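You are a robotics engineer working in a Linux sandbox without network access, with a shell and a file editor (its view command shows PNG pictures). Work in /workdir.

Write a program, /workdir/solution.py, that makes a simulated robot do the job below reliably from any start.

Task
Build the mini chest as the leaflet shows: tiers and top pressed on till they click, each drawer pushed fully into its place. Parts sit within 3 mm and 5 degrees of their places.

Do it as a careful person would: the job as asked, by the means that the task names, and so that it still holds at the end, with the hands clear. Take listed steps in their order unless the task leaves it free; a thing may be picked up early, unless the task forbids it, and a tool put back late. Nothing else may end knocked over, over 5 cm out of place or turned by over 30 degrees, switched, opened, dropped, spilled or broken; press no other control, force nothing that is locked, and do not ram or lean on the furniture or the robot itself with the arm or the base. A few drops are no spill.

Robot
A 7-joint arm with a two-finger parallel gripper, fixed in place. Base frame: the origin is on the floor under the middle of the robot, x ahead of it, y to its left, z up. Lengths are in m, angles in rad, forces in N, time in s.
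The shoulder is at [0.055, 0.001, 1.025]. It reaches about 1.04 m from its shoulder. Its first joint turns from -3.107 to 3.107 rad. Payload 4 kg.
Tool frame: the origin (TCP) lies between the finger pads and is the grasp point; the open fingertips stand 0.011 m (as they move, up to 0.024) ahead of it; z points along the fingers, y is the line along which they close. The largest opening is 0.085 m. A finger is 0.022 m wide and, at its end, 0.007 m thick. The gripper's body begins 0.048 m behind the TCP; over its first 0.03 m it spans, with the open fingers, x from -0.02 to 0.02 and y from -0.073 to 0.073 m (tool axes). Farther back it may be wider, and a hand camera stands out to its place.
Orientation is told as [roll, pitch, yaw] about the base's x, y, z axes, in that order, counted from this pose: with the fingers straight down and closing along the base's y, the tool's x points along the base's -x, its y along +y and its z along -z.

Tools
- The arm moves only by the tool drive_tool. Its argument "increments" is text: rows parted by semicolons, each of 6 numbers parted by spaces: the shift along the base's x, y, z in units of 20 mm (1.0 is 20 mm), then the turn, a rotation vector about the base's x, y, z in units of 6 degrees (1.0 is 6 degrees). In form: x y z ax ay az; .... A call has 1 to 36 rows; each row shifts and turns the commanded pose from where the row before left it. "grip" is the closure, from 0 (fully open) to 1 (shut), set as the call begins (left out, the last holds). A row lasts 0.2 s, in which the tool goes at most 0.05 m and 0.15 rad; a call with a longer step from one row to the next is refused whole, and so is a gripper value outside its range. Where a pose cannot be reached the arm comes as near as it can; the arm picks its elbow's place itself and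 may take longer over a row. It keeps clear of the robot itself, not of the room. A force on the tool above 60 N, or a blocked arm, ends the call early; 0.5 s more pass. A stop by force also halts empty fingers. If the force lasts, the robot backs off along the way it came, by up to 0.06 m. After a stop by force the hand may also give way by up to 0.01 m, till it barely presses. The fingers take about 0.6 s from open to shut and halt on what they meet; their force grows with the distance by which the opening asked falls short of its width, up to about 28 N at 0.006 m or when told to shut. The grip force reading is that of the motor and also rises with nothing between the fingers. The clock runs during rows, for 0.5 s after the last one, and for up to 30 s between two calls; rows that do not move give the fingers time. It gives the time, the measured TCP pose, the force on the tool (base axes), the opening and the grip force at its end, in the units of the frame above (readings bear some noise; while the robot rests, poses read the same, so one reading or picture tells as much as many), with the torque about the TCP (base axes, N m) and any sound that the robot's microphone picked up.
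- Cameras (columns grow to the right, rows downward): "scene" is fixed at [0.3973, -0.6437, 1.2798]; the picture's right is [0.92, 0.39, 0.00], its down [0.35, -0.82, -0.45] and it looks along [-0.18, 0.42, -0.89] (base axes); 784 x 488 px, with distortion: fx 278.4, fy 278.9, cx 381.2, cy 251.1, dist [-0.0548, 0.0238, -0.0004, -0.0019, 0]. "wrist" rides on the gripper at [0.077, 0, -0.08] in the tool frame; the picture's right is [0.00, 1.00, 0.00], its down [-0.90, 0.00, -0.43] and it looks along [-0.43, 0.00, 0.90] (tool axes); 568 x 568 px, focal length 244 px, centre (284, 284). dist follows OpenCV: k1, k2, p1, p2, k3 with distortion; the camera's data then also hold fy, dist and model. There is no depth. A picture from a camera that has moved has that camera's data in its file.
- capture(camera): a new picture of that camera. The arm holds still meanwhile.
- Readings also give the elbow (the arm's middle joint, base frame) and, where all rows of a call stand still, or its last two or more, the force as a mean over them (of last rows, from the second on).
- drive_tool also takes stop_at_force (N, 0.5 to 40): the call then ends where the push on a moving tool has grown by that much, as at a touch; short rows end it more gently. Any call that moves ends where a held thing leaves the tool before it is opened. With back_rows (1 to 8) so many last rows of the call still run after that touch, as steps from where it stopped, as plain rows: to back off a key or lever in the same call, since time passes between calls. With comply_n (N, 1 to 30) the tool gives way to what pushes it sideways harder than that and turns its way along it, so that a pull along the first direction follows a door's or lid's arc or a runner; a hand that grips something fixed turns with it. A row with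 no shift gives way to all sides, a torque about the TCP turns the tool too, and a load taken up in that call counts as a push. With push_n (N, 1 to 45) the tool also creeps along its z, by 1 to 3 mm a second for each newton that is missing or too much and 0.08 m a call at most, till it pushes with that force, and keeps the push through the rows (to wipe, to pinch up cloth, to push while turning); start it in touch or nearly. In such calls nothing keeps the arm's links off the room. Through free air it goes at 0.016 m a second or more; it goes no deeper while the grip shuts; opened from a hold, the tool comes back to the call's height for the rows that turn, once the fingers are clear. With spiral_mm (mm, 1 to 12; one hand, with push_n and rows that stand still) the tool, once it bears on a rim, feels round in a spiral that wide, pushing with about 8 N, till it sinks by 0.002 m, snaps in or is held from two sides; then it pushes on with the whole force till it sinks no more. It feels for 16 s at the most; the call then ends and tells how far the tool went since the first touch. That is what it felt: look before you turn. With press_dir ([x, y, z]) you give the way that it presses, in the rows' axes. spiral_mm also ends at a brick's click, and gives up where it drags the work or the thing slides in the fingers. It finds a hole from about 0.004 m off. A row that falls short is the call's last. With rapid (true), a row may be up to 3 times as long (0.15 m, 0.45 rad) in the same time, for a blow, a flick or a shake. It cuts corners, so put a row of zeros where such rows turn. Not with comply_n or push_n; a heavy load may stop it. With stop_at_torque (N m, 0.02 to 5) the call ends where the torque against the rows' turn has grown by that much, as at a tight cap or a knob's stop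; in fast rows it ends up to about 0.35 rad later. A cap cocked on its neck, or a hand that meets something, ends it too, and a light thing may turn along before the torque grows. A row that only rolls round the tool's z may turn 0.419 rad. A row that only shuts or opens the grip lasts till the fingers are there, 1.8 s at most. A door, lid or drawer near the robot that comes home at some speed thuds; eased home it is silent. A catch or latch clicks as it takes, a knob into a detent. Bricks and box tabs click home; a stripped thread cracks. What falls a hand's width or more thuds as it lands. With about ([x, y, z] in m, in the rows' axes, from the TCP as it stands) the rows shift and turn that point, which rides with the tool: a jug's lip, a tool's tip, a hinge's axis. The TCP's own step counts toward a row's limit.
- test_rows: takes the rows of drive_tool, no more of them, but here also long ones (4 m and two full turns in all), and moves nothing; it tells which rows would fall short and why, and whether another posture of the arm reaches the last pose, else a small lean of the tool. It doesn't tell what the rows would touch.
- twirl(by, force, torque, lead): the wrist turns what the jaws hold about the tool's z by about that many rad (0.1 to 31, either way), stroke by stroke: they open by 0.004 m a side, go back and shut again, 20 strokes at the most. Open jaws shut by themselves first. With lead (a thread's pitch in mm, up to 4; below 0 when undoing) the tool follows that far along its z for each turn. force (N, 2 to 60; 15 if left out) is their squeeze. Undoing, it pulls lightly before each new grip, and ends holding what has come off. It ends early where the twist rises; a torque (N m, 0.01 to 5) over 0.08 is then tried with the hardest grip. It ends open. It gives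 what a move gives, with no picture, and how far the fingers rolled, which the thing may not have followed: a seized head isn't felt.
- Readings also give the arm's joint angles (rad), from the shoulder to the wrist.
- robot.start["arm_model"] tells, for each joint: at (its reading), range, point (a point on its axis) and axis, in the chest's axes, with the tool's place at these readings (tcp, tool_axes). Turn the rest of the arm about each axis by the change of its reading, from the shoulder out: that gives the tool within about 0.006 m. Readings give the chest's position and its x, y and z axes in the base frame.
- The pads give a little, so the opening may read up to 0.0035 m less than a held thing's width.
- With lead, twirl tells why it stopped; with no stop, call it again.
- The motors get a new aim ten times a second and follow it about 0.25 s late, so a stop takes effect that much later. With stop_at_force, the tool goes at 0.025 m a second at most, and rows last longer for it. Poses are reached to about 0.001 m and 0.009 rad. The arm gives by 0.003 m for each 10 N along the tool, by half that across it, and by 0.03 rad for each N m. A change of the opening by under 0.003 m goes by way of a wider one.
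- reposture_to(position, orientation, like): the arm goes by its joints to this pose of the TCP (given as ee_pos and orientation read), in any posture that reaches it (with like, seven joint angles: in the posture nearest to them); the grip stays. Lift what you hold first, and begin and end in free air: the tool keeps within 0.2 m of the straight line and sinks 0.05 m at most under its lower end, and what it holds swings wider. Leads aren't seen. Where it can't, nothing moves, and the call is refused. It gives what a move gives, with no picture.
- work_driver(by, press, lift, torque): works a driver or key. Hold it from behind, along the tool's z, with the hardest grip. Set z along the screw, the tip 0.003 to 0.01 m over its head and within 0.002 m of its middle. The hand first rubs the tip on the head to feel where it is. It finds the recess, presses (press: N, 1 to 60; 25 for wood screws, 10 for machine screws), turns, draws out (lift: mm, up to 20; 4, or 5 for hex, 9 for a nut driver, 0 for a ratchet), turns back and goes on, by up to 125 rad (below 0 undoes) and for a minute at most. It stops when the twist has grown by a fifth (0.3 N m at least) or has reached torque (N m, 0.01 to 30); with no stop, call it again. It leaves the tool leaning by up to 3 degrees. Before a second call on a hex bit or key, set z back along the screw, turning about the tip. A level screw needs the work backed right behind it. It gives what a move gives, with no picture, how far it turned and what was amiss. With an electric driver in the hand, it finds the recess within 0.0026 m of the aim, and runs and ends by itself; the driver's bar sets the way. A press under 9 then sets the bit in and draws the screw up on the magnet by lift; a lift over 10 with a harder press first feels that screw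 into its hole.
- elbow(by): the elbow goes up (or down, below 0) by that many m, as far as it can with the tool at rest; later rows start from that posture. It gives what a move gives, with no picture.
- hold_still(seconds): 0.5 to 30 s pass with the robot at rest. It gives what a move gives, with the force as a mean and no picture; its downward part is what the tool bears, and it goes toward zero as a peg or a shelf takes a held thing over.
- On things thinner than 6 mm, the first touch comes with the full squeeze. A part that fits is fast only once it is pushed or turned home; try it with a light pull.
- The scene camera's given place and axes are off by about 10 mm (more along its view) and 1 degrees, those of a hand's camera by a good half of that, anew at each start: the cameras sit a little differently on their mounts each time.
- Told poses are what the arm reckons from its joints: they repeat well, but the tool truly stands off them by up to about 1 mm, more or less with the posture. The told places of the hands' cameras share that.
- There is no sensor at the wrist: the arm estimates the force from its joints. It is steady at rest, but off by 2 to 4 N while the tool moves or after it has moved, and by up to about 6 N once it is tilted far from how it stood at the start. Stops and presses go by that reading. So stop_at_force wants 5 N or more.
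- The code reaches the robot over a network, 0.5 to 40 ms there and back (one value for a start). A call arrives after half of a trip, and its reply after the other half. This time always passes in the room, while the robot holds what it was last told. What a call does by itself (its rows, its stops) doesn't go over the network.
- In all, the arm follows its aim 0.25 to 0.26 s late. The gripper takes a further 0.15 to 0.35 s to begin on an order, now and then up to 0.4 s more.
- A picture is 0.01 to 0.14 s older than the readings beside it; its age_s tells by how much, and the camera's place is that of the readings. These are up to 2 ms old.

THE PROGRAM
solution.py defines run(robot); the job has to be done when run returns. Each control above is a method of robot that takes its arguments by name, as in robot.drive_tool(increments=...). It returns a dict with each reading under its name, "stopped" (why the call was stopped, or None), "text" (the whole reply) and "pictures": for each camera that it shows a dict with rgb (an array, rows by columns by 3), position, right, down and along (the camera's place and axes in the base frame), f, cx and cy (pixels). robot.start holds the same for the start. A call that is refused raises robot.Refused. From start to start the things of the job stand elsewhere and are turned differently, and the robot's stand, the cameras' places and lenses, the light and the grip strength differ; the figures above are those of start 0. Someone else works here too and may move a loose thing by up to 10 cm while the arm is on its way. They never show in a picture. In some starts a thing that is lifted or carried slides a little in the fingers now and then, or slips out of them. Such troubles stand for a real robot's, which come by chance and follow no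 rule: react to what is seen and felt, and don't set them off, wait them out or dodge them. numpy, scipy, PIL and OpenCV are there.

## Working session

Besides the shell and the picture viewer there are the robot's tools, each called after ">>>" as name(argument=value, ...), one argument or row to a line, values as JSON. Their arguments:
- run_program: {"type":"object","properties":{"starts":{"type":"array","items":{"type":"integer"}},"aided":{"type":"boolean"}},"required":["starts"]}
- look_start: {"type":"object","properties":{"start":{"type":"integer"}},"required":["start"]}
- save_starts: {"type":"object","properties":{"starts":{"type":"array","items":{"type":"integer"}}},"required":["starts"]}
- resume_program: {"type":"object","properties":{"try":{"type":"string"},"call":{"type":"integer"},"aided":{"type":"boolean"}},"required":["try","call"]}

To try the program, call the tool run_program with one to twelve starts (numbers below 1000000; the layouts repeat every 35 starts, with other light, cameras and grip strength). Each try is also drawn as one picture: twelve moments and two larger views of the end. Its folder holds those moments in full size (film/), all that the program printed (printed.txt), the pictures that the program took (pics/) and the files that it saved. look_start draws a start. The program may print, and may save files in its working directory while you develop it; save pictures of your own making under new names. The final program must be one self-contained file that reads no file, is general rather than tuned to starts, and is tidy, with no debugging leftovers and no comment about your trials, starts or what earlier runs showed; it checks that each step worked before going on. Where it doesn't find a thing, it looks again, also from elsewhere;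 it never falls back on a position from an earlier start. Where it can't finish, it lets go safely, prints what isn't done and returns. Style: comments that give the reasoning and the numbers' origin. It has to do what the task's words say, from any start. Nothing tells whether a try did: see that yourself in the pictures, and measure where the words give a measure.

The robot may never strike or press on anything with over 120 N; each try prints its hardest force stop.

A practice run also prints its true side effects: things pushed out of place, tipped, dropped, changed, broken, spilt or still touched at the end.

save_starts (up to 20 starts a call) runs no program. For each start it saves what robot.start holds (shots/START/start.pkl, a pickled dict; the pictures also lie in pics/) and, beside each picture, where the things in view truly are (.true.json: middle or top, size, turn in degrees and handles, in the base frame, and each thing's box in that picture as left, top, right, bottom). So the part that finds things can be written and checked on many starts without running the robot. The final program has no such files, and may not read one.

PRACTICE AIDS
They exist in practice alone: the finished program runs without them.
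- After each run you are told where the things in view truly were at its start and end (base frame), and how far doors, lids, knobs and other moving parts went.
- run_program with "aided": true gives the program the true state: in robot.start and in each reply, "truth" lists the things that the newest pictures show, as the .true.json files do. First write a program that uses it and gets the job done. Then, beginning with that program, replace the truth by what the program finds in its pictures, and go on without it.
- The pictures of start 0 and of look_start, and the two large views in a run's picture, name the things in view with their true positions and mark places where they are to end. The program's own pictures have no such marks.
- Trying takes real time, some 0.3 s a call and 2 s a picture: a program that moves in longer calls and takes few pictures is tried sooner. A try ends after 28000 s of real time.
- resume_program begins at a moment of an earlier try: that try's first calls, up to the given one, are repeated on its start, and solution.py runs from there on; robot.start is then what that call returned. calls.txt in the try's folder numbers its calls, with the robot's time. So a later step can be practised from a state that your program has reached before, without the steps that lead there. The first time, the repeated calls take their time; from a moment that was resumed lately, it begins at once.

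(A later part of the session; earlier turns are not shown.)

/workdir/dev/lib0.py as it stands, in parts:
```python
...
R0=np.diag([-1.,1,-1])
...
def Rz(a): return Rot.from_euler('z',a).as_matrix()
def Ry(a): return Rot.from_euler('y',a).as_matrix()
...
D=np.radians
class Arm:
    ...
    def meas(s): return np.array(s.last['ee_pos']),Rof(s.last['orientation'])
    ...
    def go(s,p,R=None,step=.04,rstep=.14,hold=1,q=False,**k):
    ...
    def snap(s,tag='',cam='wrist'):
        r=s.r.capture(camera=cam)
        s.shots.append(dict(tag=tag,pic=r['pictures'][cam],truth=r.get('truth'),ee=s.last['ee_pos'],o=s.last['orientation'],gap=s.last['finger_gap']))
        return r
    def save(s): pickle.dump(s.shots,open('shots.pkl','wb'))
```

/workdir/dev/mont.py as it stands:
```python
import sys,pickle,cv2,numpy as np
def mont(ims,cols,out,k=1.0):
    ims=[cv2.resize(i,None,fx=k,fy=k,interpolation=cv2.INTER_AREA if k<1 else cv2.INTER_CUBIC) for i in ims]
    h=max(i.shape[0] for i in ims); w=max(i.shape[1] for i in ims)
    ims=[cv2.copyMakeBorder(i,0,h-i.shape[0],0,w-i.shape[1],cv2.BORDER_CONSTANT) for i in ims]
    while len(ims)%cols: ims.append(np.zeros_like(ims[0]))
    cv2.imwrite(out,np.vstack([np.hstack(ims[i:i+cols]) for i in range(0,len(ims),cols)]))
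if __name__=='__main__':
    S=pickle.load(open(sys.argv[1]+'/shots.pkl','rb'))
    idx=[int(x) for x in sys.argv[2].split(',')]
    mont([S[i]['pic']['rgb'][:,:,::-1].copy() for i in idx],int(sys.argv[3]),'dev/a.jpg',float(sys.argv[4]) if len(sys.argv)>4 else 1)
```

View /workdir/dev/a.jpg

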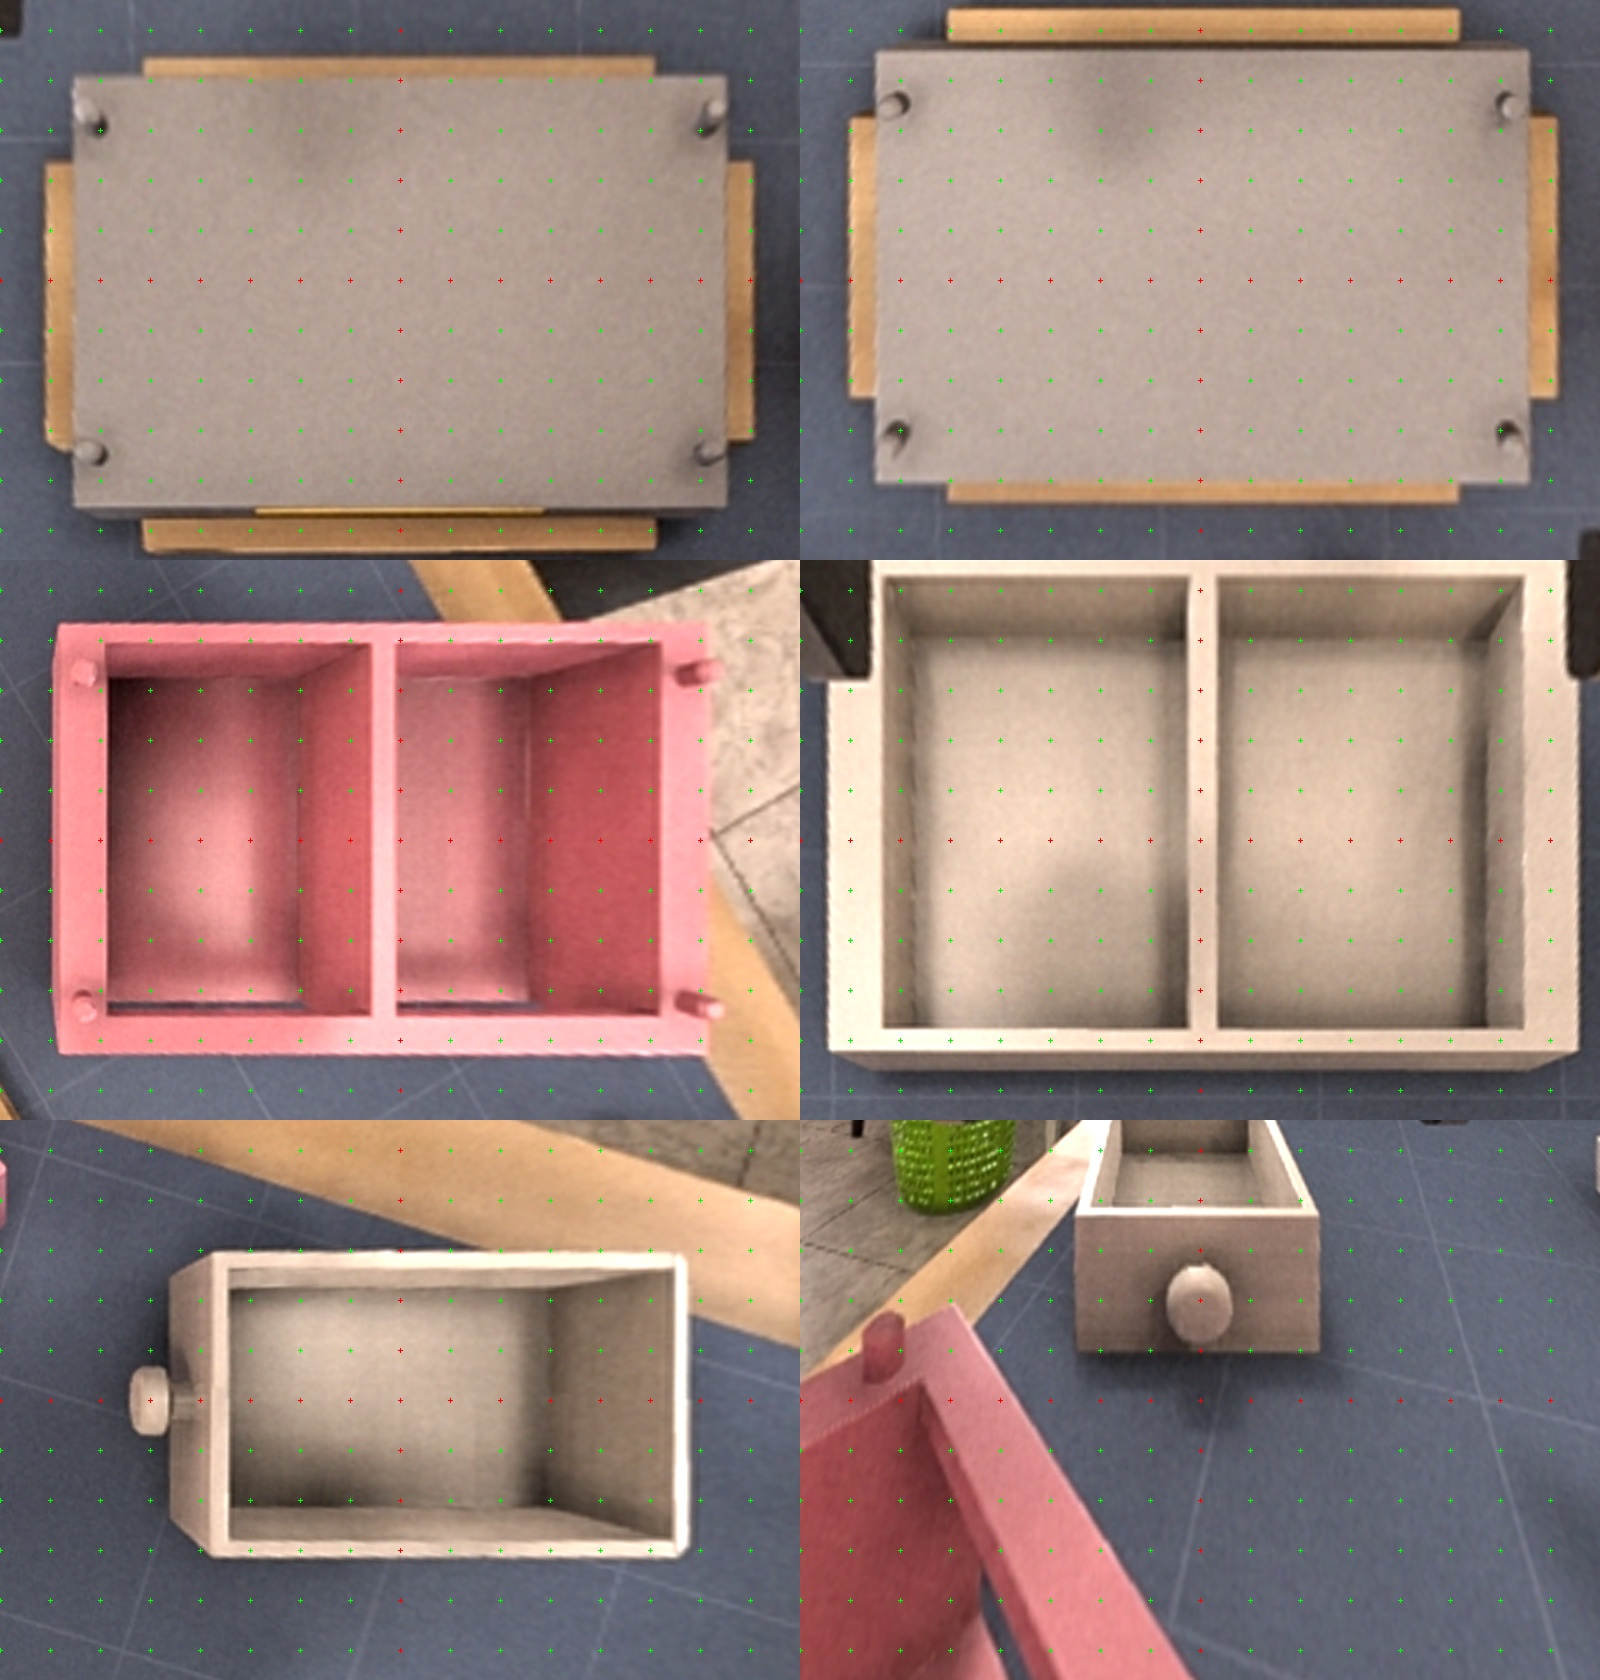

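```bash
cd /workdir; python3 - <<'E'
import pickle,numpy as np
x,H,f,R,E=pickle.load(open('dev/geo.pkl','rb'))
for n in R: print(n,R[n][1][:3,3],np.degrees(np.arctan2(R[n][1][1,0],R[n][1][0,0])))
E
cat dev/lib0.py > solution.py; cat >> solution.py <<'E'
def run(robot):
    a=Arm(robot)
    def say(t):
        r=a.last; print(t,r['ee_pos'],r['ft_force'],r['torque'],r['finger_gap'],r['grasp_force'],r['stopped'],{k:v for k,v in r.items() if k not in('text','time','ee_pos','orientation','ft_force','torque','finger_gap','grasp_force','joint angles','elbow','chest position','chest axes','truth','stopped','pictures') and not k.startswith('joints allow')})
    P=np.array([0.4566,-0.4061,0.729]); hp=D(-45)
    T=np.array([0.333,-0.3068,0.729]); ht=D(194)
    a.go(T+[0,0,.15],Rz(D(60))@R0,q=True); a.go(T+[0,0,.09],Rz(ht)@R0,grip=.7); a.snap('pre')
    a.go(T+[0,0,.042],step=.02); say('down'); a.go(a.p,grip=1,hold=5,q=True); say('grip'); a.snap('grip')
    a.go(T+[0,0,.12],step=.02,hold=3); say('lift'); a.snap('held')
    a.go(P+[0,0,.12],Rz(D(80))@R0,q=True); a.go(P+[0,0,.12],Rz(hp)@R0,q=True)
    z=.042+.014
    a.go(P+[0,0,z+.012],step=.02,hold=3); a.snap('hover')
    for dz in (7,6,5,4,3,2,1,0,-1,-2,-3,-4,-5,-6):
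        a.go(P+[0,0,z+dz/1000],hold=2,q=True); say(dz)
        if a.last['ft_force'][2]>30: break
    a.snap('pressed')
    a.go(P+[0,0,z],hold=2,q=True); say('relax')
    for dz in (1,2):
        a.go(P+[0,0,z+dz/1000],hold=2,q=True); say(dz)
    a.go(P+[0,0,z],hold=2,q=True)
    a.go(a.p,grip=.7,hold=5,q=True); a.go(P+[0,0,.12]); a.snap('after')
    # drawer
    W=np.array([0.4305,-0.1783,0.729]); hw=D(62); Rw=Rz(hw)@Ry(D(-15))@R0
    g=np.array([-.030,0,.028])
    a.go(W+[0,0,.12],Rz(hw)@R0,grip=.15,q=True); a.go(W+Rz(hw)@g+[0,0,.04],Rw); a.snap('pre'); a.go(W+Rz(hw)@g,step=.02); say('down')
    a.go(a.p,grip=1,hold=5,q=True); say('grip'); a.snap('grip')
    a.go(a.p+[0,0,.06],step=.02,hold=3); say('lift'); a.snap('held')
    Rp=Rz(hp)@Ry(D(-15))@R0
    def at(out,up=0): return P+Rz(hp)@(g+[-.0025-out,-.03025,.014+.003+.001+up])
    a.go(at(.095,.05),Rp); a.go(at(.095),step=.02,hold=2); a.snap('front')
    for out in (.088,.084,.08,.07,.05,.035):
        a.go(at(out),hold=2,q=True,stop_at_force=8); say(out)
    a.snap('in')
    a.go(a.p,grip=.2,hold=5,q=True); a.go(at(.035,.04),q=True); a.go(at(.075,.04),grip=1,hold=4); a.snap('released')
    def push(out,up=0): return P+Rz(hp)@np.array([-.045-.011-out-.017,-.03025,.014+.003+.030+up])
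    a.go(push(.045),hold=2); a.snap('push')
    for out in (.03,.02,.01,.006,.004,.002,0,-.002,-.004,-.006):
        a.go(push(out),hold=2,q=True,step=.005); say(out)
        if out in(.02,.004,-.002): a.snap('push')
        if np.linalg.norm(a.last['ft_force'][:2])>8: break
    a.snap('end'); a.go(push(.04)); a.go(push(.04,.05)); a.snap('end')
    a.save()
E
```

```text
plinth [ 0.45664079 -0.4060694   0.729     ] -135.06715916847503
pink [ 0.33297609 -0.30678628  0.729     ] 104.24171898889855
white [ 0.43053126 -0.17825695  0.729     ] -27.642588017476275
top [ 0.58038124 -0.30390799  0.729     ] -45.07205958422536
```

>>> run_program(
  starts=[1],
)

```text
start 1: the program ran to its end; ended at 87 s after 75 calls; force stops 0; side effects: none; picture: runs/006_start1/film.png
truly, at the start (base frame, m): little yellow drawer middle [0.259, -0.747, 0.744], turned -5.0 degrees; little white drawer middle [0.427, -0.183, 0.744], turned -28.0 degrees; little orange drawer middle [0.629, -0.12, 0.744], turned -45.0 degrees; little yellow drawer middle [0.544, -0.067, 0.744], turned -138.0 degrees; little white drawer middle [0.163, -0.677, 0.741], turned -56.0 degrees; little orange drawer middle [0.359, -0.502, 0.744], turned 139.0 degrees; purple drawer tier middle [0.087, -0.547, 0.752], turned -7.0 degrees; teal drawer tier middle [0.727, -0.227, 0.752], turned 95.0 degrees; pink drawer tier middle [0.332, -0.307, 0.752], turned 104.0 degrees; trinket top middle [0.58, -0.304, 0.738], turned -45.0 degrees; blue project board middle [0.414, -0.364, 0.729], turned -135.0 degrees; drawer plinth middle [0.456, -0.406, 0.739], turned -135.0 degrees; mini chest leaflet middle [0.612, -0.577, 0.853], turned -131.0 degrees
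truly, at the end (base frame, m): little yellow drawer middle [0.259, -0.747, 0.744], turned -5.0 degrees; little white drawer middle [0.431, -0.423, 0.761], turned -135.0 degrees; little orange drawer middle [0.629, -0.12, 0.744], turned -45.0 degrees; little yellow drawer middle [0.544, -0.067, 0.744], turned -138.0 degrees; little white drawer middle [0.163, -0.677, 0.741], turned -56.0 degrees; little orange drawer middle [0.359, -0.502, 0.744], turned 139.0 degrees; purple drawer tier middle [0.087, -0.547, 0.752], turned -7.0 degrees; teal drawer tier middle [0.727, -0.227, 0.752], turned 95.0 degrees; pink drawer tier middle [0.457, -0.407, 0.766], turned -135.0 degrees; trinket top middle [0.58, -0.304, 0.738], turned -45.0 degrees; blue project board middle [0.414, -0.364, 0.729], turned -135.0 degrees; drawer plinth middle [0.457, -0.407, 0.739], turned -135.0 degrees; mini chest leaflet middle [0.612, -0.577, 0.853], turned -131.0 degrees
.3] [-0.24, 0.11, -0.03] 0.054 39.5 None {'mean force': [-1.01, 0.23, -1.36]}
0.084 [0.3518, -0.3449, 0.7759] [-0.9, -1.0, -1.4] [-0.05, 0.14, 0.03] 0.054 39.5 None {'mean force': [-0.92, -0.93, -1.48]}
0.08 [0.3541, -0.3478, 0.7759] [-1.1, 0.7, -2.7] [-0.29, 0.0, 0.09] 0.054 39.4 None {'mean force': [-1.3, 0.82, -2.68]}
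0.07 [0.3612, -0.3544, 0.7758] [-1.4, -0.4, -2.0] [-0.2, -0.1, 0.05] 0.054 39.5 None {'mean force': [-1.78, -0.38, -1.92]}
0.05 [0.3753, -0.369, 0.7755] [0.4, -0.2, -0.9] [-0.09, 0.28, -0.03] 0.054 39.6 None {'mean force': [-0.05, -0.02, -0.99]}
0.035 [0.3861, -0.3797, 0.7759] [0.0, 0.9, -2.2] [-0.12, 0.22, 0.03] 0.054 39.5 None {'mean force': [-0.18, 0.72, -1.85]}
go [ 0.3592 -0.3515  0.815 ] err [-1.1 -0.2  0.8] [-0.09  0.07 -0.06] None [0.7, -1.2, -1.2] [-0.456, 0.602, 0.604, 2.07, -0.937, 0.456, -2.162] 0.0 
go [ 0.3518 -0.3441  0.776 ] err [-1.4  0.1  1.1] [-0.01  0.15 -0.06] None [-0.2, -0.4, -1.2] [-0.581, 0.654, 0.426, 2.122, -1.122, 0.312, -1.969] 0.0 
0.03 [0.3606, -0.3546, 0.777] [-0.5, 0.0, -1.3] [0.01, 0.18, -0.24] 0.0 31.8 None {'mean force': [-0.72, 0.38, -1.45]}
0.02 [0.3686, -0.3618, 0.7769] [-0.9, 0.6, -2.0] [-0.23, -0.03, 0.05] 0.0 32.0 None {'mean force': [-0.74, 0.59, -2.02]}
0.01 [0.3754, -0.3683, 0.7768] [-0.2, -1.1, -1.3] [0.09, 0.0, 0.05] 0.0 33.1 None {'mean force': [-0.36, -0.56, -1.07]}
0.006 [0.3785, -0.3712, 0.7769] [-0.4, -0.7, -1.0] [-0.13, -0.07, 0.0] 0.0 32.1 None {'mean force': [-0.35, -0.79, -1.07]}
0.004 [0.3795, -0.373, 0.7767] [-0.1, 0.0, -1.1] [-0.11, 0.01, -0.03] 0.0 32.1 None {'mean force': [-0.76, 0.29, -0.83]}
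0.002 [0.3809, -0.3743, 0.7768] [-0.4, 1.0, -2.1] [-0.28, -0.05, 0.02] 0.0 32.2 None {'mean force': [-0.48, 1.27, -2.07]}
0 [0.3827, -0.3755, 0.7768] [-0.4, 0.6, -1.3] [-0.13, -0.1, -0.02] 0.0 32.1 None {'mean force': [-0.47, 0.52, -1.5]}
-0.002 [0.3837, -0.3772, 0.7767] [-0.8, 0.5, -1.6] [0.01, -0.22, -0.04] 0.0 32.0 None {'mean force': [-0.93, 0.87, -1.58]}
-0.004 [0.385, -0.3781, 0.7766] [-1.9, 1.2, -2.7] [0.02, -0.23, 0.05] 0.0 29.7 None {'mean force': [-2.04, 0.85, -2.37]}
-0.006 [0.3858, -0.3781, 0.7765] [-3.3, 3.3, -1.4] [0.09, -0.12, 0.04] 0.0 29.1 None {'mean force': [-3.34, 3.03, -1.56]}
go [ 0.3553 -0.3476  0.776 ] err [-1.9  0.5  1.7] [-0.09  0.07 -0.01] None [0.5, -0.8, -1.5] [-0.571, 0.661, 0.443, 2.11, -1.119, 0.326, -1.977] 0.0 
go [ 0.3553 -0.3476  0.826 ] err [-1.8  0.2  1.2] [-0.09  0.07 -0.01] None [-0.8, 0.7, -1.6] [-0.422, 0.574, 0.649, 2.08, -0.913, 0.48, -2.18] 0.0
```

```bash
cd /workdir; d=$(ls -d runs/* | tail -1); echo $d; head -34 $d/printed.txt | cut -c1-200; python3 dev/mont.py $d 1,2,3,4,5,7,8,9,10,12,15,17 4 .75
```

```text
runs/006_start1
go [ 0.333  -0.3068  0.819 ] err [0.3 0.1 0. ] [-0.07  0.28 -0.33] None [-1.4, 0.1, 0.8] [-1.037, 0.585, -0.278, 1.932, 0.257, 0.661, 0.84] 0.026 
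go [ 0.333  -0.3068  0.771 ] err [-0.6 -0.5  0.4] [-0.22 -0.06  0.07] None [-0.5, -0.8, -0.9] [-1.009, 0.681, -0.232, 1.97, 0.298, 0.52, 0.813] 0.026 
down [0.3324, -0.3073, 0.7714] [-0.5, -0.8, -0.9] [0.07, 0.1, -0.07] 0.026 0.1 None {}
grip [0.3324, -0.3073, 0.7714] [0.2, -0.4, -1.0] [-0.01, 0.14, -0.12] 0.0048 37.2 None {'mean force': [-0.68, -0.44, -0.94]}
go [ 0.333  -0.3068  0.849 ] err [0.1 0.2 0.5] [-0.11 -0.03  0.07] None [-0.1, -0.3, -2.3] [-1.061, 0.525, -0.304, 1.908, 0.227, 0.74, 0.876] 0.0048 
lift [0.3331, -0.3066, 0.8495] [-0.1, -0.3, -2.3] [0.02, 0.03, 0.09] 0.0048 37.6 None {'mean force': [-0.4, 0.33, -2.19]}
go [ 0.4566 -0.4061  0.797 ] err [-0.4 -0.1  0.6] [-0.04  0.2  -0.09] None [-0.9, 0.0, -2.1] [-0.414, 0.956, 0.745, 1.388, -0.682, 1.063, -2.649] 0.0048 
7 [0.4556, -0.4058, 0.7931] [0.0, -0.7, -1.7] [0.06, -0.02, -0.08] 0.0048 37.2 None {'mean force': [-0.41, -1.14, -1.34]}
6 [0.4559, -0.4063, 0.7915] [-0.4, 0.0, -1.1] [-0.03, -0.13, 0.0] 0.0048 37.2 None {'mean force': [-0.03, -0.15, -1.25]}
5 [0.4559, -0.4063, 0.791] [-0.5, -0.1, -1.2] [-0.02, -0.12, 0.03] 0.0048 37.0 None {'mean force': [-0.6, 0.15, -1.16]}
4 [0.4558, -0.4061, 0.7895] [-1.0, 0.2, -0.6] [-0.05, -0.16, 0.08] 0.0048 37.2 None {'mean force': [-0.61, -0.16, -0.45]}
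3 [0.456, -0.4062, 0.7883] [-0.3, 0.4, -1.0] [-0.2, -0.1, 0.1] 0.0048 37.5 None {'mean force': [-0.51, 0.34, -0.71]}
2 [0.456, -0.4063, 0.7881] [0.3, 0.0, -0.7] [-0.09, -0.03, 0.18] 0.0048 37.0 None {'mean force': [0.29, 0.1, -1.06]}
1 [0.4558, -0.4061, 0.7863] [-0.8, -0.1, -0.3] [0.07, -0.18, 0.01] 0.0048 37.4 None {'mean force': [-0.45, -0.29, -0.36]}
0 [0.4561, -0.4062, 0.7854] [0.0, -0.2, -1.1] [0.19, -0.06, 0.0] 0.0048 37.5 None {'mean force': [-0.34, -0.01, -0.99]}
-1 [0.4563, -0.4063, 0.7853] [0.0, -0.5, 1.4] [0.21, -0.07, 0.03] 0.0048 37.0 None {'mean force': [-0.11, -0.54, 0.98]}
-2 [0.4563, -0.4063, 0.7853] [-0.7, -0.1, 3.4] [0.19, -0.08, 0.01] 0.0048 37.2 None {'mean force': [-0.55, -0.23, 3.04]}
-3 [0.4563, -0.4064, 0.7853] [-1.0, 0.4, 5.1] [0.2, -0.04, 0.03] 0.0048 37.6 None {'mean force': [-0.98, 0.29, 4.68]}
-4 [0.4563, -0.4064, 0.7853] [-0.8, 0.3, 5.1] [0.19, -0.04, 0.02] 0.0048 37.7 None {'mean force': [-0.81, 0.41, 5.02]}
-5 [0.4564, -0.4064, 0.7853] [-1.3, 0.7, 6.8] [0.24, -0.06, 0.01] 0.0048 36.9 None {'mean force': [-1.25, 0.63, 6.71]}
-6 [0.4564, -0.4065, 0.7852] [-1.5, 1.1, 8.5] [0.25, 0.01, -0.01] 0.0048 37.0 None {'mean force': [-1.5, 1.23, 8.57]}
relax [0.4554, -0.4057, 0.7857] [-0.2, 0.3, 0.3] [0.15, -0.04, -0.01] 0.0048 37.9 None {'mean force': [0.09, -0.31, 0.57]}
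1 [0.4563, -0.4062, 0.7858] [-0.9, -0.7, -1.6] [0.34, -0.01, 0.03] 0.0048 37.4 None {'mean force': [-0.76, -0.55, -1.61]}
2 [0.456, -0.4062, 0.7876] [-0.7, -1.6, -2.2] [0.44, -0.02, 0.0] 0.0048 37.7 None {'mean force': [-0.63, -1.39, -2.09]}
go [ 0.4566 -0.4061  0.849 ] err [-0.5  0.3  0.9] [-0.08  0.08 -0.09] None [-1.2, 0.1, -0.7] [-0.4, 0.887, 0.784, 1.347, -0.635, 1.164, -2.683] 0.026 
go [ 0.4164 -0.2048  0.797 ] err [-0.6  0.2  0.6] [-0.07 -0.15 -0.05] None [-0.8, -0.1, -1.7] [-0.648, 0.639, 0.099, 1.939, -0.506, 0.689, -0.918] 0.0724 
go [ 0.4164 -0.2048  0.757 ] err [-1.6  0.8  0.2] [-0.07 -0.15 -0.05] None [0.1, 0.2, -2.1] [-0.675, 0.728, 0.059, 1.96, -0.553, 0.585, -0.855] 0.0724 
down [0.4148, -0.204, 0.7572] [0.1, 0.2, -2.1] [0.2, 0.02, 0.01] 0.0724 0.2 None {}
grip [0.4153, -0.2043, 0.7575] [-0.4, 0.3, -1.2] [0.15, 0.01, -0.04] 0.054 39.5 None {'mean force': [-0.33, 0.12, -1.38]}
go [ 0.4164 -0.2048  0.817 ] err [-1.   0.5  0.6] [ 0.01 -0.01 -0.12] None [-0.4, 1.1, -2.9] [-0.63, 0.599, 0.126, 1.927, -0.489, 0.747, -0.942] 0.054 
lift [0.4154, -0.2043, 0.8176] [-0.4, 1.1, -2.9] [-0.18, 0.18, -0.01] 0.054 39.8 None {'mean force': [-0.45, 1.21, -2.74]}
go [ 0.3451 -0.3373  0.825 ] err [-1.4 -0.2  1.4] [-0.09  0.07 -0.06] None [-0.1, 1.0, -2.0] [-0.436, 0.55, 0.627, 2.126, -0.923, 0.447, -2.155] 0.054 
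go [ 0.3451 -0.3373  0.775 ] err [-1.4  0.1  0.7] [-0.09  0.07 -0.06] None [0.1, -0.5, -0.6] [-0.604, 0.644, 0.396, 2.154, -1.169, 0.284, -1.911] 0.054 
0.088 [0.3483, -0.3419, 0.7761] [-0.9, 0.5, -1.3] [-0.24, 0.11, -0.03] 0.054 39.5 None {'mean force': [-1.01, 0.23, -1.36]}
```

View /workdir/dev/a.jpg

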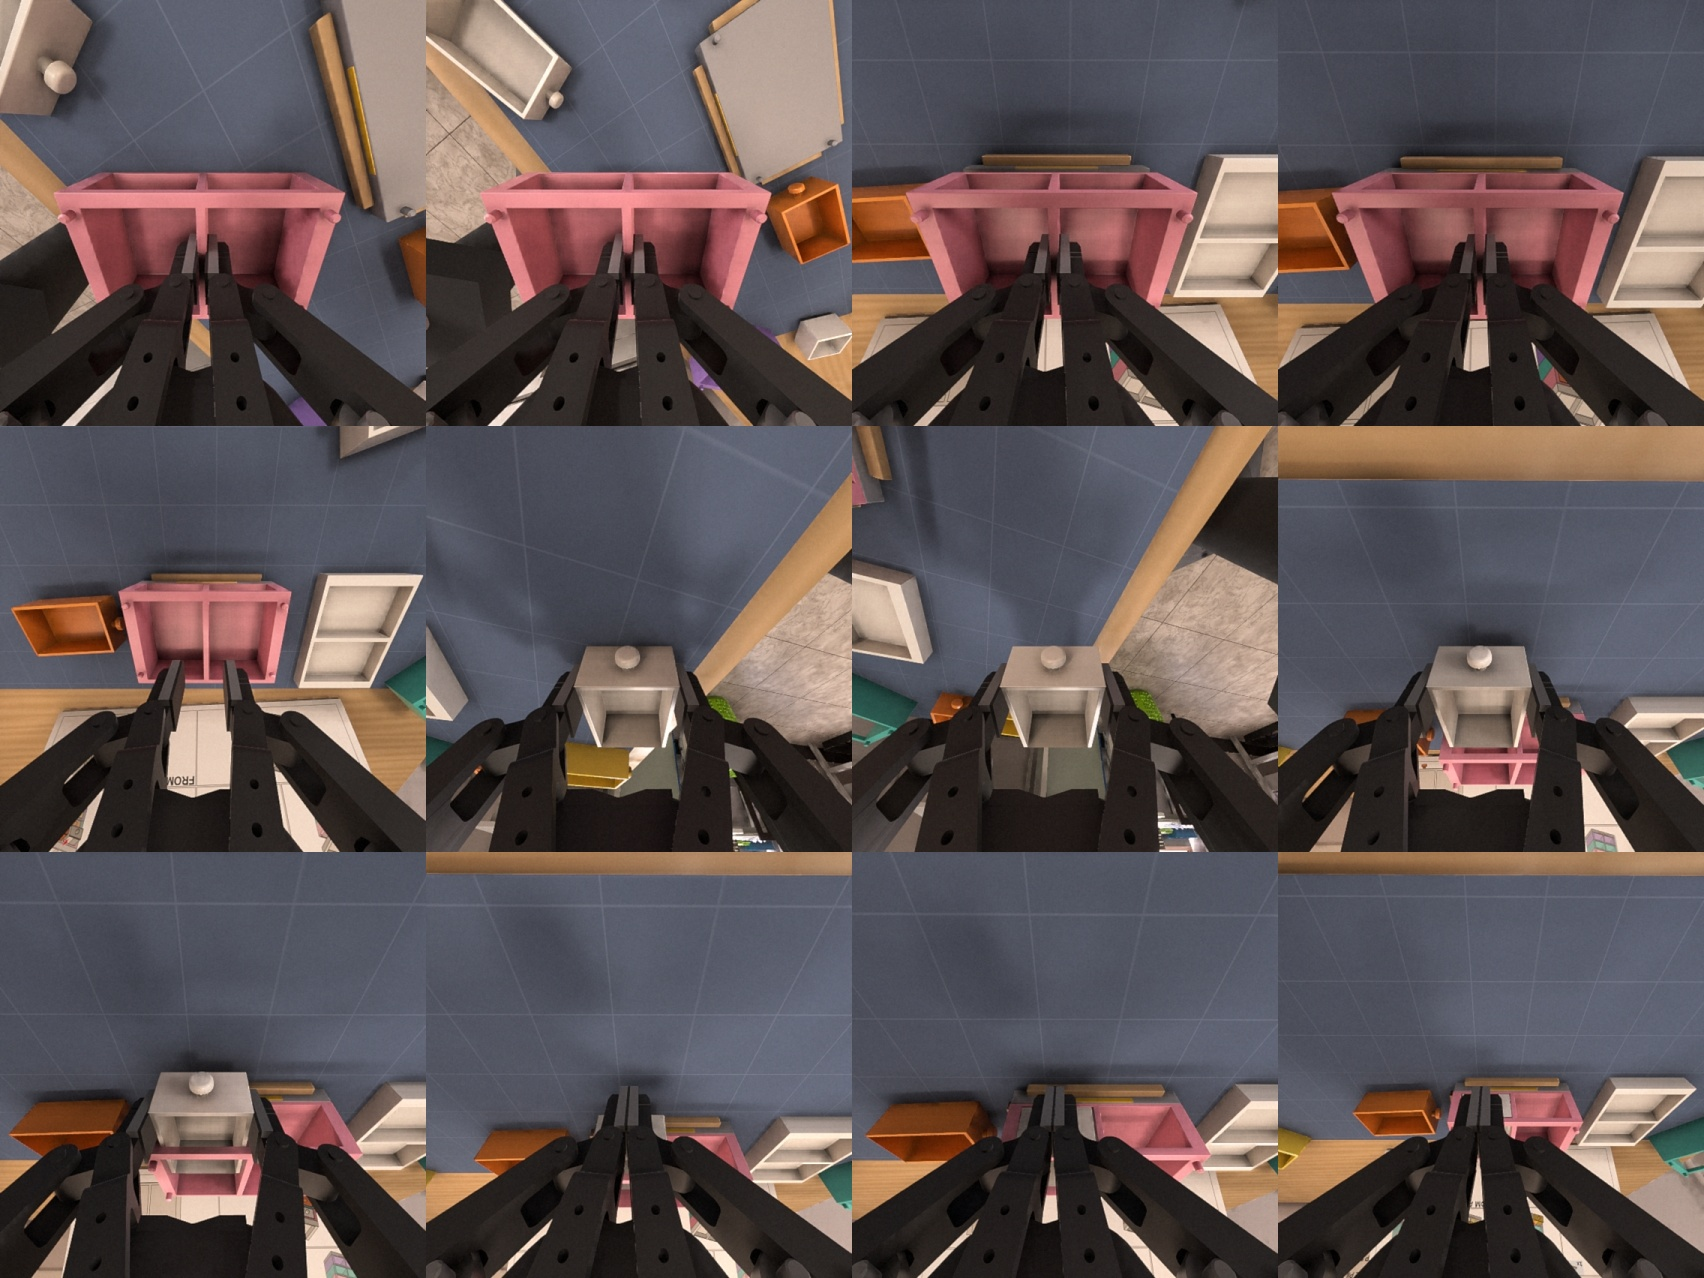

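```bash
cd /workdir; sed -n 8,20p runs/006_start1/calls.txt; cat dev/lib0.py > solution.py; cat >> solution.py <<'E'
def run(robot):
    a=Arm(robot)
    def say(t):
        r=a.last; print(t,r['time'],r['ee_pos'],r['ft_force'],r['finger_gap'],r['stopped'],{k:v for k,v in r.items() if k not in('text','time','ee_pos','orientation','ft_force','torque','finger_gap','grasp_force','joint angles','elbow','chest position','chest axes','truth','stopped','pictures') and not k.startswith('joints allow')})
    say('start')
    a.go(a.p+[0,0,-.006],q=True,hold=2); say('seat')
    for i in range(14):
        a.go(a.p+[0,0,-.002],hold=2,q=True); say(i)
        if 'click' in a.last['text']: print(a.last['text']); break
        if a.last['ft_force'][2]>40: break
    a.snap('pressed')
    a.p=np.array(a.last['ee_pos'])
    a.go(a.p+[0,0,.002*(i+1)],hold=2,q=True); say('relax')
    for i in range(4):
        a.go(a.p+[0,0,.001],hold=2,q=True); say(i); 
    a.snap('pull'); a.save()
E
```

```text
8 11.8 s capture
9 15.5 s drive_tool
10 19.4 s drive_tool
11 21.1 s drive_tool
12 21.1 s capture
13 22.2 s drive_tool
14 23.3 s drive_tool
15 24.4 s drive_tool
16 25.5 s drive_tool
17 26.6 s drive_tool
18 27.7 s drive_tool
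19 28.8 s drive_tool
20 29.9 s drive_tool
```

>>> resume_program(
  try="runs/006_start1",
  call=17,
)

```text
start 1: the program ran to its end; ended at 46 s after 20 calls; force stops 0; side effects: mc pink tier is still touched; picture: runs/007_start1/film.png
truly, at the start (base frame, m): little yellow drawer middle [0.259, -0.747, 0.744], turned -5.0 degrees; little white drawer middle [0.427, -0.183, 0.744], turned -28.0 degrees; little orange drawer middle [0.629, -0.12, 0.744], turned -45.0 degrees; little yellow drawer middle [0.544, -0.067, 0.744], turned -138.0 degrees; little white drawer middle [0.163, -0.677, 0.741], turned -56.0 degrees; little orange drawer middle [0.359, -0.502, 0.744], turned 139.0 degrees; purple drawer tier middle [0.087, -0.547, 0.752], turned -7.0 degrees; teal drawer tier middle [0.727, -0.227, 0.752], turned 95.0 degrees; pink drawer tier middle [0.332, -0.307, 0.752], turned 104.0 degrees; trinket top middle [0.58, -0.304, 0.738], turned -45.0 degrees; blue project board middle [0.414, -0.364, 0.729], turned -135.0 degrees; drawer plinth middle [0.456, -0.406, 0.739], turned -135.0 degrees; mini chest leaflet middle [0.612, -0.577, 0.853], turned -131.0 degrees
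truly, at the end (base frame, m): little yellow drawer middle [0.259, -0.747, 0.744], turned -5.0 degrees; little white drawer middle [0.427, -0.183, 0.744], turned -28.0 degrees; little orange drawer middle [0.629, -0.12, 0.744], turned -45.0 degrees; little yellow drawer middle [0.544, -0.067, 0.744], turned -138.0 degrees; little white drawer middle [0.163, -0.677, 0.741], turned -56.0 degrees; little orange drawer middle [0.359, -0.502, 0.744], turned 139.0 degrees; purple drawer tier middle [0.087, -0.547, 0.752], turned -7.0 degrees; teal drawer tier middle [0.727, -0.227, 0.752], turned 95.0 degrees; pink drawer tier middle [0.456, -0.406, 0.767], turned -135.0 degrees; trinket top middle [0.58, -0.304, 0.738], turned -45.0 degrees; drawer plinth middle [0.456, -0.406, 0.739], turned -135.0 degrees; blue project board middle [0.414, -0.364, 0.729], turned -135.0 degrees; mini chest leaflet middle [0.612, -0.577, 0.853], turned -131.0 degrees
 [[-3.05433, 3.05433], [-2.19911, 2.19911], [-3.05433, 3.05433], [0.03491, 2.53073], [-3.05433, 3.05433], [-2.04204, 2.04204], [-3.05433, 3.05433]], 'point': [[0.06, 0.0, -0.1284], [0.0592, -0.0053, 0.0], [0.1524, -0.0266, 0.1875], [0.2507, -0.0369, 0.3733], [0.4082, -0.1716, 0.3494], [0.4863, -0.2422, 0.338], [0.4865, -0.2422, 0.1706]], 'axis': [[0.0, 0.0, 1.0], [0.1573, 0.9876, 0.0], [-0.4481, 0.0714, -0.8911], [0.6287, 0.7338, -0.2574], [-0.7362, 0.6683, 0.107], [0.6722, 0.7404, -0.0001], [-0.0006, 0.0007, 1.0]], 'slides': [False, False, False, False, False, False, False], 'tcp': [0.4866, -0.2423, 0.0285], 'tool_axes': [[-1.0, -0.0009, -0.0006], [-0.0009, 1.0, -0.0007], [0.0006, -0.0007, -1.0]]}}
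seat 27.7 [0.4565, -0.4066, 0.7854] [-0.5, 0.5, 5.1] 0.0048 None {'mean force': [-0.53, 0.64, 4.58]}
0 28.8 [0.4565, -0.4067, 0.7854] [-0.4, 0.7, 8.6] 0.0048 None {'mean force': [-0.27, 0.51, 7.95]}
1 29.9 [0.4566, -0.4067, 0.7853] [-1.2, 1.8, 11.5] 0.0048 None {'mean force': [-1.16, 1.73, 11.12]}
2 31.0 [0.4566, -0.4068, 0.7853] [-1.4, 2.0, 13.0] 0.0048 None {'mean force': [-1.5, 2.03, 13.22]}
3 32.1 [0.4567, -0.4069, 0.7853] [-2.3, 2.9, 16.2] 0.0048 None {'mean force': [-2.46, 2.9, 16.35]}
4 33.2 [0.4568, -0.407, 0.7853] [-3.3, 3.7, 19.4] 0.0048 None {'mean force': [-3.33, 3.83, 19.58]}
5 34.3 [0.4569, -0.4071, 0.7853] [-3.7, 4.7, 23.0] 0.0048 None {'mean force': [-3.73, 4.96, 22.9]}
6 35.4 [0.4567, -0.4073, 0.7851] [-4.8, 5.6, 26.4] 0.0048 None {'mean force': [-4.7, 5.6, 26.25]}
7 36.5 [0.4568, -0.4073, 0.7851] [-5.3, 6.8, 29.7] 0.0048 None {'mean force': [-5.47, 6.82, 29.86]}
8 37.6 [0.4567, -0.4074, 0.7851] [-4.8, 7.0, 32.8] 0.0048 None {'mean force': [-4.74, 6.89, 32.73]}
9 38.7 [0.4567, -0.4074, 0.785] [-5.4, 7.9, 36.1] 0.0048 None {'mean force': [-5.5, 7.97, 36.09]}
10 39.8 [0.4567, -0.4074, 0.785] [-7.0, 7.6, 39.4] 0.0048 None {'mean force': [-6.93, 7.67, 39.49]}
11 40.9 [0.4567, -0.4074, 0.785] [-8.1, 8.5, 43.0] 0.0048 None {'mean force': [-8.01, 8.52, 42.97]}
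relax 42.0 [0.4563, -0.4072, 0.7851] [0.2, -1.0, 4.2] 0.0048 None {'mean force': [0.41, -1.2, 4.32]}
0 43.1 [0.4563, -0.4071, 0.7851] [-0.9, -1.2, 2.3] 0.0048 None {'mean force': [-0.9, -1.12, 2.43]}
1 44.2 [0.4559, -0.4065, 0.7852] [0.2, -0.8, 1.8] 0.0048 None {'mean force': [0.14, -0.76, 1.42]}
2 45.3 [0.4554, -0.4063, 0.7855] [-1.4, -0.8, -0.5] 0.0048 None {'mean force': [-0.91, -0.8, -0.46]}
3 46.4 [0.4555, -0.4058, 0.7861] [0.0, -0.1, -1.4] 0.0048 None {'mean force': [-0.23, -0.41, -1.44]}
```

```bash
cd /workdir; cat dev/lib0.py > solution.py; cat >> solution.py <<'E'
def run(robot):
    a=Arm(robot)
    def say(t):
        r=a.last; print(t,r['ee_pos'],r['ft_force'],r['stopped'],[l for l in r['text'].split('\n') if l.split(':')[0] not in('time','ee_pos','orientation','ft_force','torque','finger_gap','grasp_force','joint angles','elbow','chest position','chest axes','mean force') and not l.startswith('joints allow')],[k for k in r if 'sound' in k or 'hear' in k])
    P=np.array([0.4566,-0.4061,0.729]); hp=D(-45)
    T=np.array([0.0874,-0.5474,0.729]); ht=D(83)
    a.go(T+[0,0,.15],Rz(D(60))@R0,q=True); a.go(T+[0,0,.09],Rz(ht)@R0,grip=.7,q=True); a.snap('pre')
    a.go(T+[0,0,.042],step=.02,q=True); a.go(a.p,grip=1,hold=5,q=True); say('grip')
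    a.go(T+[0,0,.12],step=.02,hold=3,q=True); a.snap('held')
    a.go(P+[0,0,.12],Rz(hp)@R0,q=True)
    z=.042+.014
    a.go(P+[0,0,z+.012],step=.02,hold=3,q=True); a.snap('hover')
    for dz in (6,4,2,1,0,-1,-2,-4,-6,-8,-10,-12,-14,-16,-18):
        a.go(P+[0,0,z+dz/1000],hold=2,q=True); say(dz)
        if a.last['ft_force'][2]>30 or 'click' in a.last['text']: break
    a.snap('pressed')
    a.go(P+[0,0,z],hold=2,q=True); say('relax')
    for dz in (1,2,3,4):
        a.go(P+[0,0,z+dz/1000],hold=2,q=True); say(dz)
    a.snap('pull'); a.save()
E
```

```text
(no output)
```

>>> run_program(
  starts=[1],
)

```text
start 1: the program ran to its end; ended at 36 s after 30 calls; force stops 0; side effects: mc purple tier is still touched; picture: runs/008_start1/film.png
truly, at the start (base frame, m): little yellow drawer middle [0.259, -0.747, 0.744], turned -5.0 degrees; little white drawer middle [0.427, -0.183, 0.744], turned -28.0 degrees; little orange drawer middle [0.629, -0.12, 0.744], turned -45.0 degrees; little yellow drawer middle [0.544, -0.067, 0.744], turned -138.0 degrees; little white drawer middle [0.163, -0.677, 0.741], turned -56.0 degrees; little orange drawer middle [0.359, -0.502, 0.744], turned 139.0 degrees; purple drawer tier middle [0.087, -0.547, 0.752], turned -7.0 degrees; teal drawer tier middle [0.727, -0.227, 0.752], turned 95.0 degrees; pink drawer tier middle [0.332, -0.307, 0.752], turned 104.0 degrees; trinket top middle [0.58, -0.304, 0.738], turned -45.0 degrees; blue project board middle [0.414, -0.364, 0.729], turned -135.0 degrees; drawer plinth middle [0.456, -0.406, 0.739], turned -135.0 degrees; mini chest leaflet middle [0.612, -0.577, 0.853], turned -131.0 degrees
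truly, at the end (base frame, m): little yellow drawer middle [0.259, -0.747, 0.744], turned -5.0 degrees; little white drawer middle [0.427, -0.183, 0.744], turned -28.0 degrees; little orange drawer middle [0.629, -0.12, 0.744], turned -45.0 degrees; little yellow drawer middle [0.544, -0.067, 0.744], turned -138.0 degrees; little white drawer middle [0.163, -0.677, 0.741], turned -56.0 degrees; little orange drawer middle [0.359, -0.502, 0.744], turned 139.0 degrees; purple drawer tier middle [0.459, -0.409, 0.772], turned -135.0 degrees; teal drawer tier middle [0.727, -0.227, 0.752], turned 95.0 degrees; pink drawer tier middle [0.332, -0.307, 0.752], turned 104.0 degrees; trinket top middle [0.58, -0.304, 0.738], turned -45.0 degrees; drawer plinth middle [0.457, -0.407, 0.739], turned -135.0 degrees; blue project board middle [0.414, -0.364, 0.729], turned -135.0 degrees; mini chest leaflet middle [0.612, -0.577, 0.853], turned -131.0 degrees
grip [0.0868, -0.5476, 0.7701] [-0.9, -0.3, 0.8] None [] []
6 [0.4571, -0.4065, 0.7905] [-1.3, -0.7, -1.8] None [] []
4 [0.4572, -0.4067, 0.7901] [-0.8, 1.0, 2.6] None [] []
2 [0.4573, -0.4068, 0.7901] [-1.5, 1.6, 4.7] None [] []
1 [0.4574, -0.4069, 0.7901] [-2.0, 2.0, 6.4] None [] []
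0 [0.4575, -0.407, 0.7901] [-2.4, 1.9, 8.1] None [] []
-1 [0.4576, -0.4071, 0.7901] [-2.4, 2.4, 9.7] None [] []
-2 [0.4577, -0.4072, 0.7901] [-1.8, 1.7, 10.8] None [] []
-4 [0.4576, -0.4072, 0.7901] [-2.5, 2.3, 14.5] None [] []
-6 [0.4578, -0.4074, 0.7901] [-3.3, 3.4, 17.5] None [] []
-8 [0.4579, -0.4075, 0.7901] [-3.5, 4.3, 20.6] None [] []
-10 [0.4581, -0.4077, 0.79] [-4.4, 4.6, 24.7] None [] []
-12 [0.4582, -0.4081, 0.7898] [-3.9, 4.8, 27.4] None [] []
-14 [0.4583, -0.4082, 0.7898] [-4.9, 4.3, 30.6] None [] []
relax [0.4583, -0.4082, 0.7899] [0.2, -0.6, 6.7] None [] []
1 [0.4582, -0.4082, 0.7899] [0.1, -0.6, 6.7] None [] []
2 [0.4582, -0.408, 0.7899] [0.4, -1.7, 4.9] None [] []
3 [0.4579, -0.4079, 0.7899] [0.1, -1.1, 2.0] None [] []
4 [0.4579, -0.4079, 0.7899] [0.1, -1.1, 2.0] None [] []
```

```bash
cd /workdir; sed -n 8,13p runs/008_start1/calls.txt; cat dev/lib0.py > solution.py; cat >> solution.py <<'E'
def run(robot):
    a=Arm(robot)
    def say(t):
        r=a.last; print(t,r['time'],r['ee_pos'],r['orientation'],r['ft_force'],r['stopped'],[l for l in r['text'].split('\n') if l.split(':')[0] not in('time','ee_pos','orientation','ft_force','torque','finger_gap','grasp_force','joint angles','elbow','chest position','chest axes','mean force') and not l.startswith('joints allow') and not l.startswith('arm_m')],[k for k in r if 'sound' in k or 'hear' in k])
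    a.go(a.p+[0,0,-.006],q=True); say('near')
    a.last=robot.drive_tool(increments='0 0 0 0 0 0;0 0 0 0 0 0;0 0 0 0 0 0',push_n=25,spiral_mm=3); say('spiral')
    a.snap('pressed')
    a.last=robot.drive_tool(increments='0 0 0 0 0 0;0 0 0 0 0 0'); say('rest')
    a.last=robot.drive_tool(increments=';'.join(['0 0 0 0 0 0']*10),push_n=40); say('press')
    a.last=robot.drive_tool(increments='0 0 0 0 0 0;0 0 0 0 0 0'); say('rest')
    for i in range(8):
        a.last=robot.drive_tool(increments='0 0 .2 0 0 0;0 0 0 0 0 0'); say('up')
        if a.last['ee_pos'][2]>.787: break
    a.snap('pull'); a.save()
E
```

```text
8 14.6 s drive_tool
9 16.3 s drive_tool
10 16.3 s capture
11 17.4 s drive_tool
12 18.5 s drive_tool
13 19.6 s drive_tool
```

>>> resume_program(
  try="runs/008_start1",
  call=10,
)

```text
start 1: the program ran to its end; ended at 32 s after 14 calls; force stops 0; side effects: mc purple tier is still touched; picture: runs/009_start1/film.png
truly, at the start (base frame, m): little yellow drawer middle [0.259, -0.747, 0.744], turned -5.0 degrees; little white drawer middle [0.427, -0.183, 0.744], turned -28.0 degrees; little orange drawer middle [0.629, -0.12, 0.744], turned -45.0 degrees; little yellow drawer middle [0.544, -0.067, 0.744], turned -138.0 degrees; little white drawer middle [0.163, -0.677, 0.741], turned -56.0 degrees; little orange drawer middle [0.359, -0.502, 0.744], turned 139.0 degrees; purple drawer tier middle [0.087, -0.547, 0.752], turned -7.0 degrees; teal drawer tier middle [0.727, -0.227, 0.752], turned 95.0 degrees; pink drawer tier middle [0.332, -0.307, 0.752], turned 104.0 degrees; trinket top middle [0.58, -0.304, 0.738], turned -45.0 degrees; blue project board middle [0.414, -0.364, 0.729], turned -135.0 degrees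; drawer plinth middle [0.456, -0.406, 0.739], turned -135.0 degrees; mini chest leaflet middle [0.612, -0.577, 0.853], turned -131.0 degrees
truly, at the end (base frame, m): little yellow drawer middle [0.259, -0.747, 0.744], turned -5.0 degrees; little white drawer middle [0.427, -0.183, 0.744], turned -28.0 degrees; little orange drawer middle [0.629, -0.12, 0.744], turned -45.0 degrees; little yellow drawer middle [0.544, -0.067, 0.744], turned -138.0 degrees; little white drawer middle [0.163, -0.677, 0.741], turned -56.0 degrees; little orange drawer middle [0.359, -0.502, 0.744], turned 139.0 degrees; purple drawer tier middle [0.456, -0.406, 0.77], turned -135.0 degrees; teal drawer tier middle [0.727, -0.227, 0.752], turned 95.0 degrees; pink drawer tier middle [0.333, -0.307, 0.752], turned 104.0 degrees; trinket top middle [0.58, -0.304, 0.738], turned -45.0 degrees; drawer plinth middle [0.456, -0.406, 0.742], turned -135.0 degrees; blue project board middle [0.414, -0.364, 0.729], turned -135.0 degrees; mini chest leaflet middle [0.612, -0.577, 0.853], turned -131.0 degrees
near 17.2 [0.457, -0.4066, 0.7905] [-0.002, 0.002, -0.782] [-1.3, -0.5, -1.7] None [] []
spiral 21.2 [0.4551, -0.4047, 0.7841] [0.0, 0.0, -0.784] [-1.9, -0.7, 0.4] stopped in row 3: it sank and bears again, or is held from two sides; the commanded pose is now the measured one ['the tool went since the first touch: [-0.0022, 0.0024, -0.0059]', 'heard: snap', 'stopped in row 3: it sank and bears again, or is held from two sides; the commanded pose is now the measured one'] ['heard']
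rest 22.1 [0.4551, -0.4047, 0.7841] [0.0, 0.0, -0.784] [-1.3, -0.4, -0.2] None [] []
press 24.6 [0.4559, -0.4056, 0.784] [0.001, 0.0, -0.784] [-9.9, 9.7, 38.8] None [] []
rest 25.5 [0.4561, -0.4058, 0.784] [0.001, 0.0, -0.784] [-9.7, 10.1, 38.8] None [] []
up 26.4 [0.4562, -0.4059, 0.784] [0.001, -0.002, -0.784] [-6.4, 7.6, 31.6] None [] []
up 27.3 [0.4563, -0.406, 0.784] [0.001, -0.002, -0.784] [-5.2, 6.4, 26.2] None [] []
up 28.2 [0.4563, -0.406, 0.7841] [0.001, -0.002, -0.784] [-3.8, 4.1, 20.1] None [] []
up 29.1 [0.4563, -0.406, 0.7841] [0.001, -0.002, -0.784] [-2.4, 2.7, 13.2] None [] []
up 30.0 [0.4563, -0.406, 0.7841] [0.0, -0.002, -0.784] [-0.8, 0.8, 6.1] None [] []
up 30.9 [0.4556, -0.4054, 0.7841] [0.0, -0.002, -0.782] [-0.1, -0.7, -0.8] None [] []
up 31.8 [0.4557, -0.4054, 0.7878] [0.0, 0.001, -0.782] [-0.5, -0.6, -4.1] None [] []
```

```bash
cd /workdir; cat dev/lib0.py > solution.py; cat >> solution.py <<'E'
def run(robot):
    a=Arm(robot)
    c=robot.start['pictures']['scene']
    z=np.array(c['right']); p=c['position']+.26*c['along']+.11*z-.03*c['down']
    a.go([.35,-.42,1.15])
    for x,g in [(c['down'],0),(c['down'],1),(-c['along'],1),(-c['along'],.35),(-c['along'],0)]:
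        R=np.c_[x,np.cross(z,x),z]; R=Rot.from_matrix(R).as_matrix()
        a.last=robot.reposture_to(position=list(p),orientation=list(Rot.from_matrix(R@R0).as_euler('xyz')))
        a.p,a.R=a.meas(); a.go(a.p,grip=g,hold=6); a.snap('g','scene'); a.snap('w')
    a.save()
E
```

```text
(no output)
```

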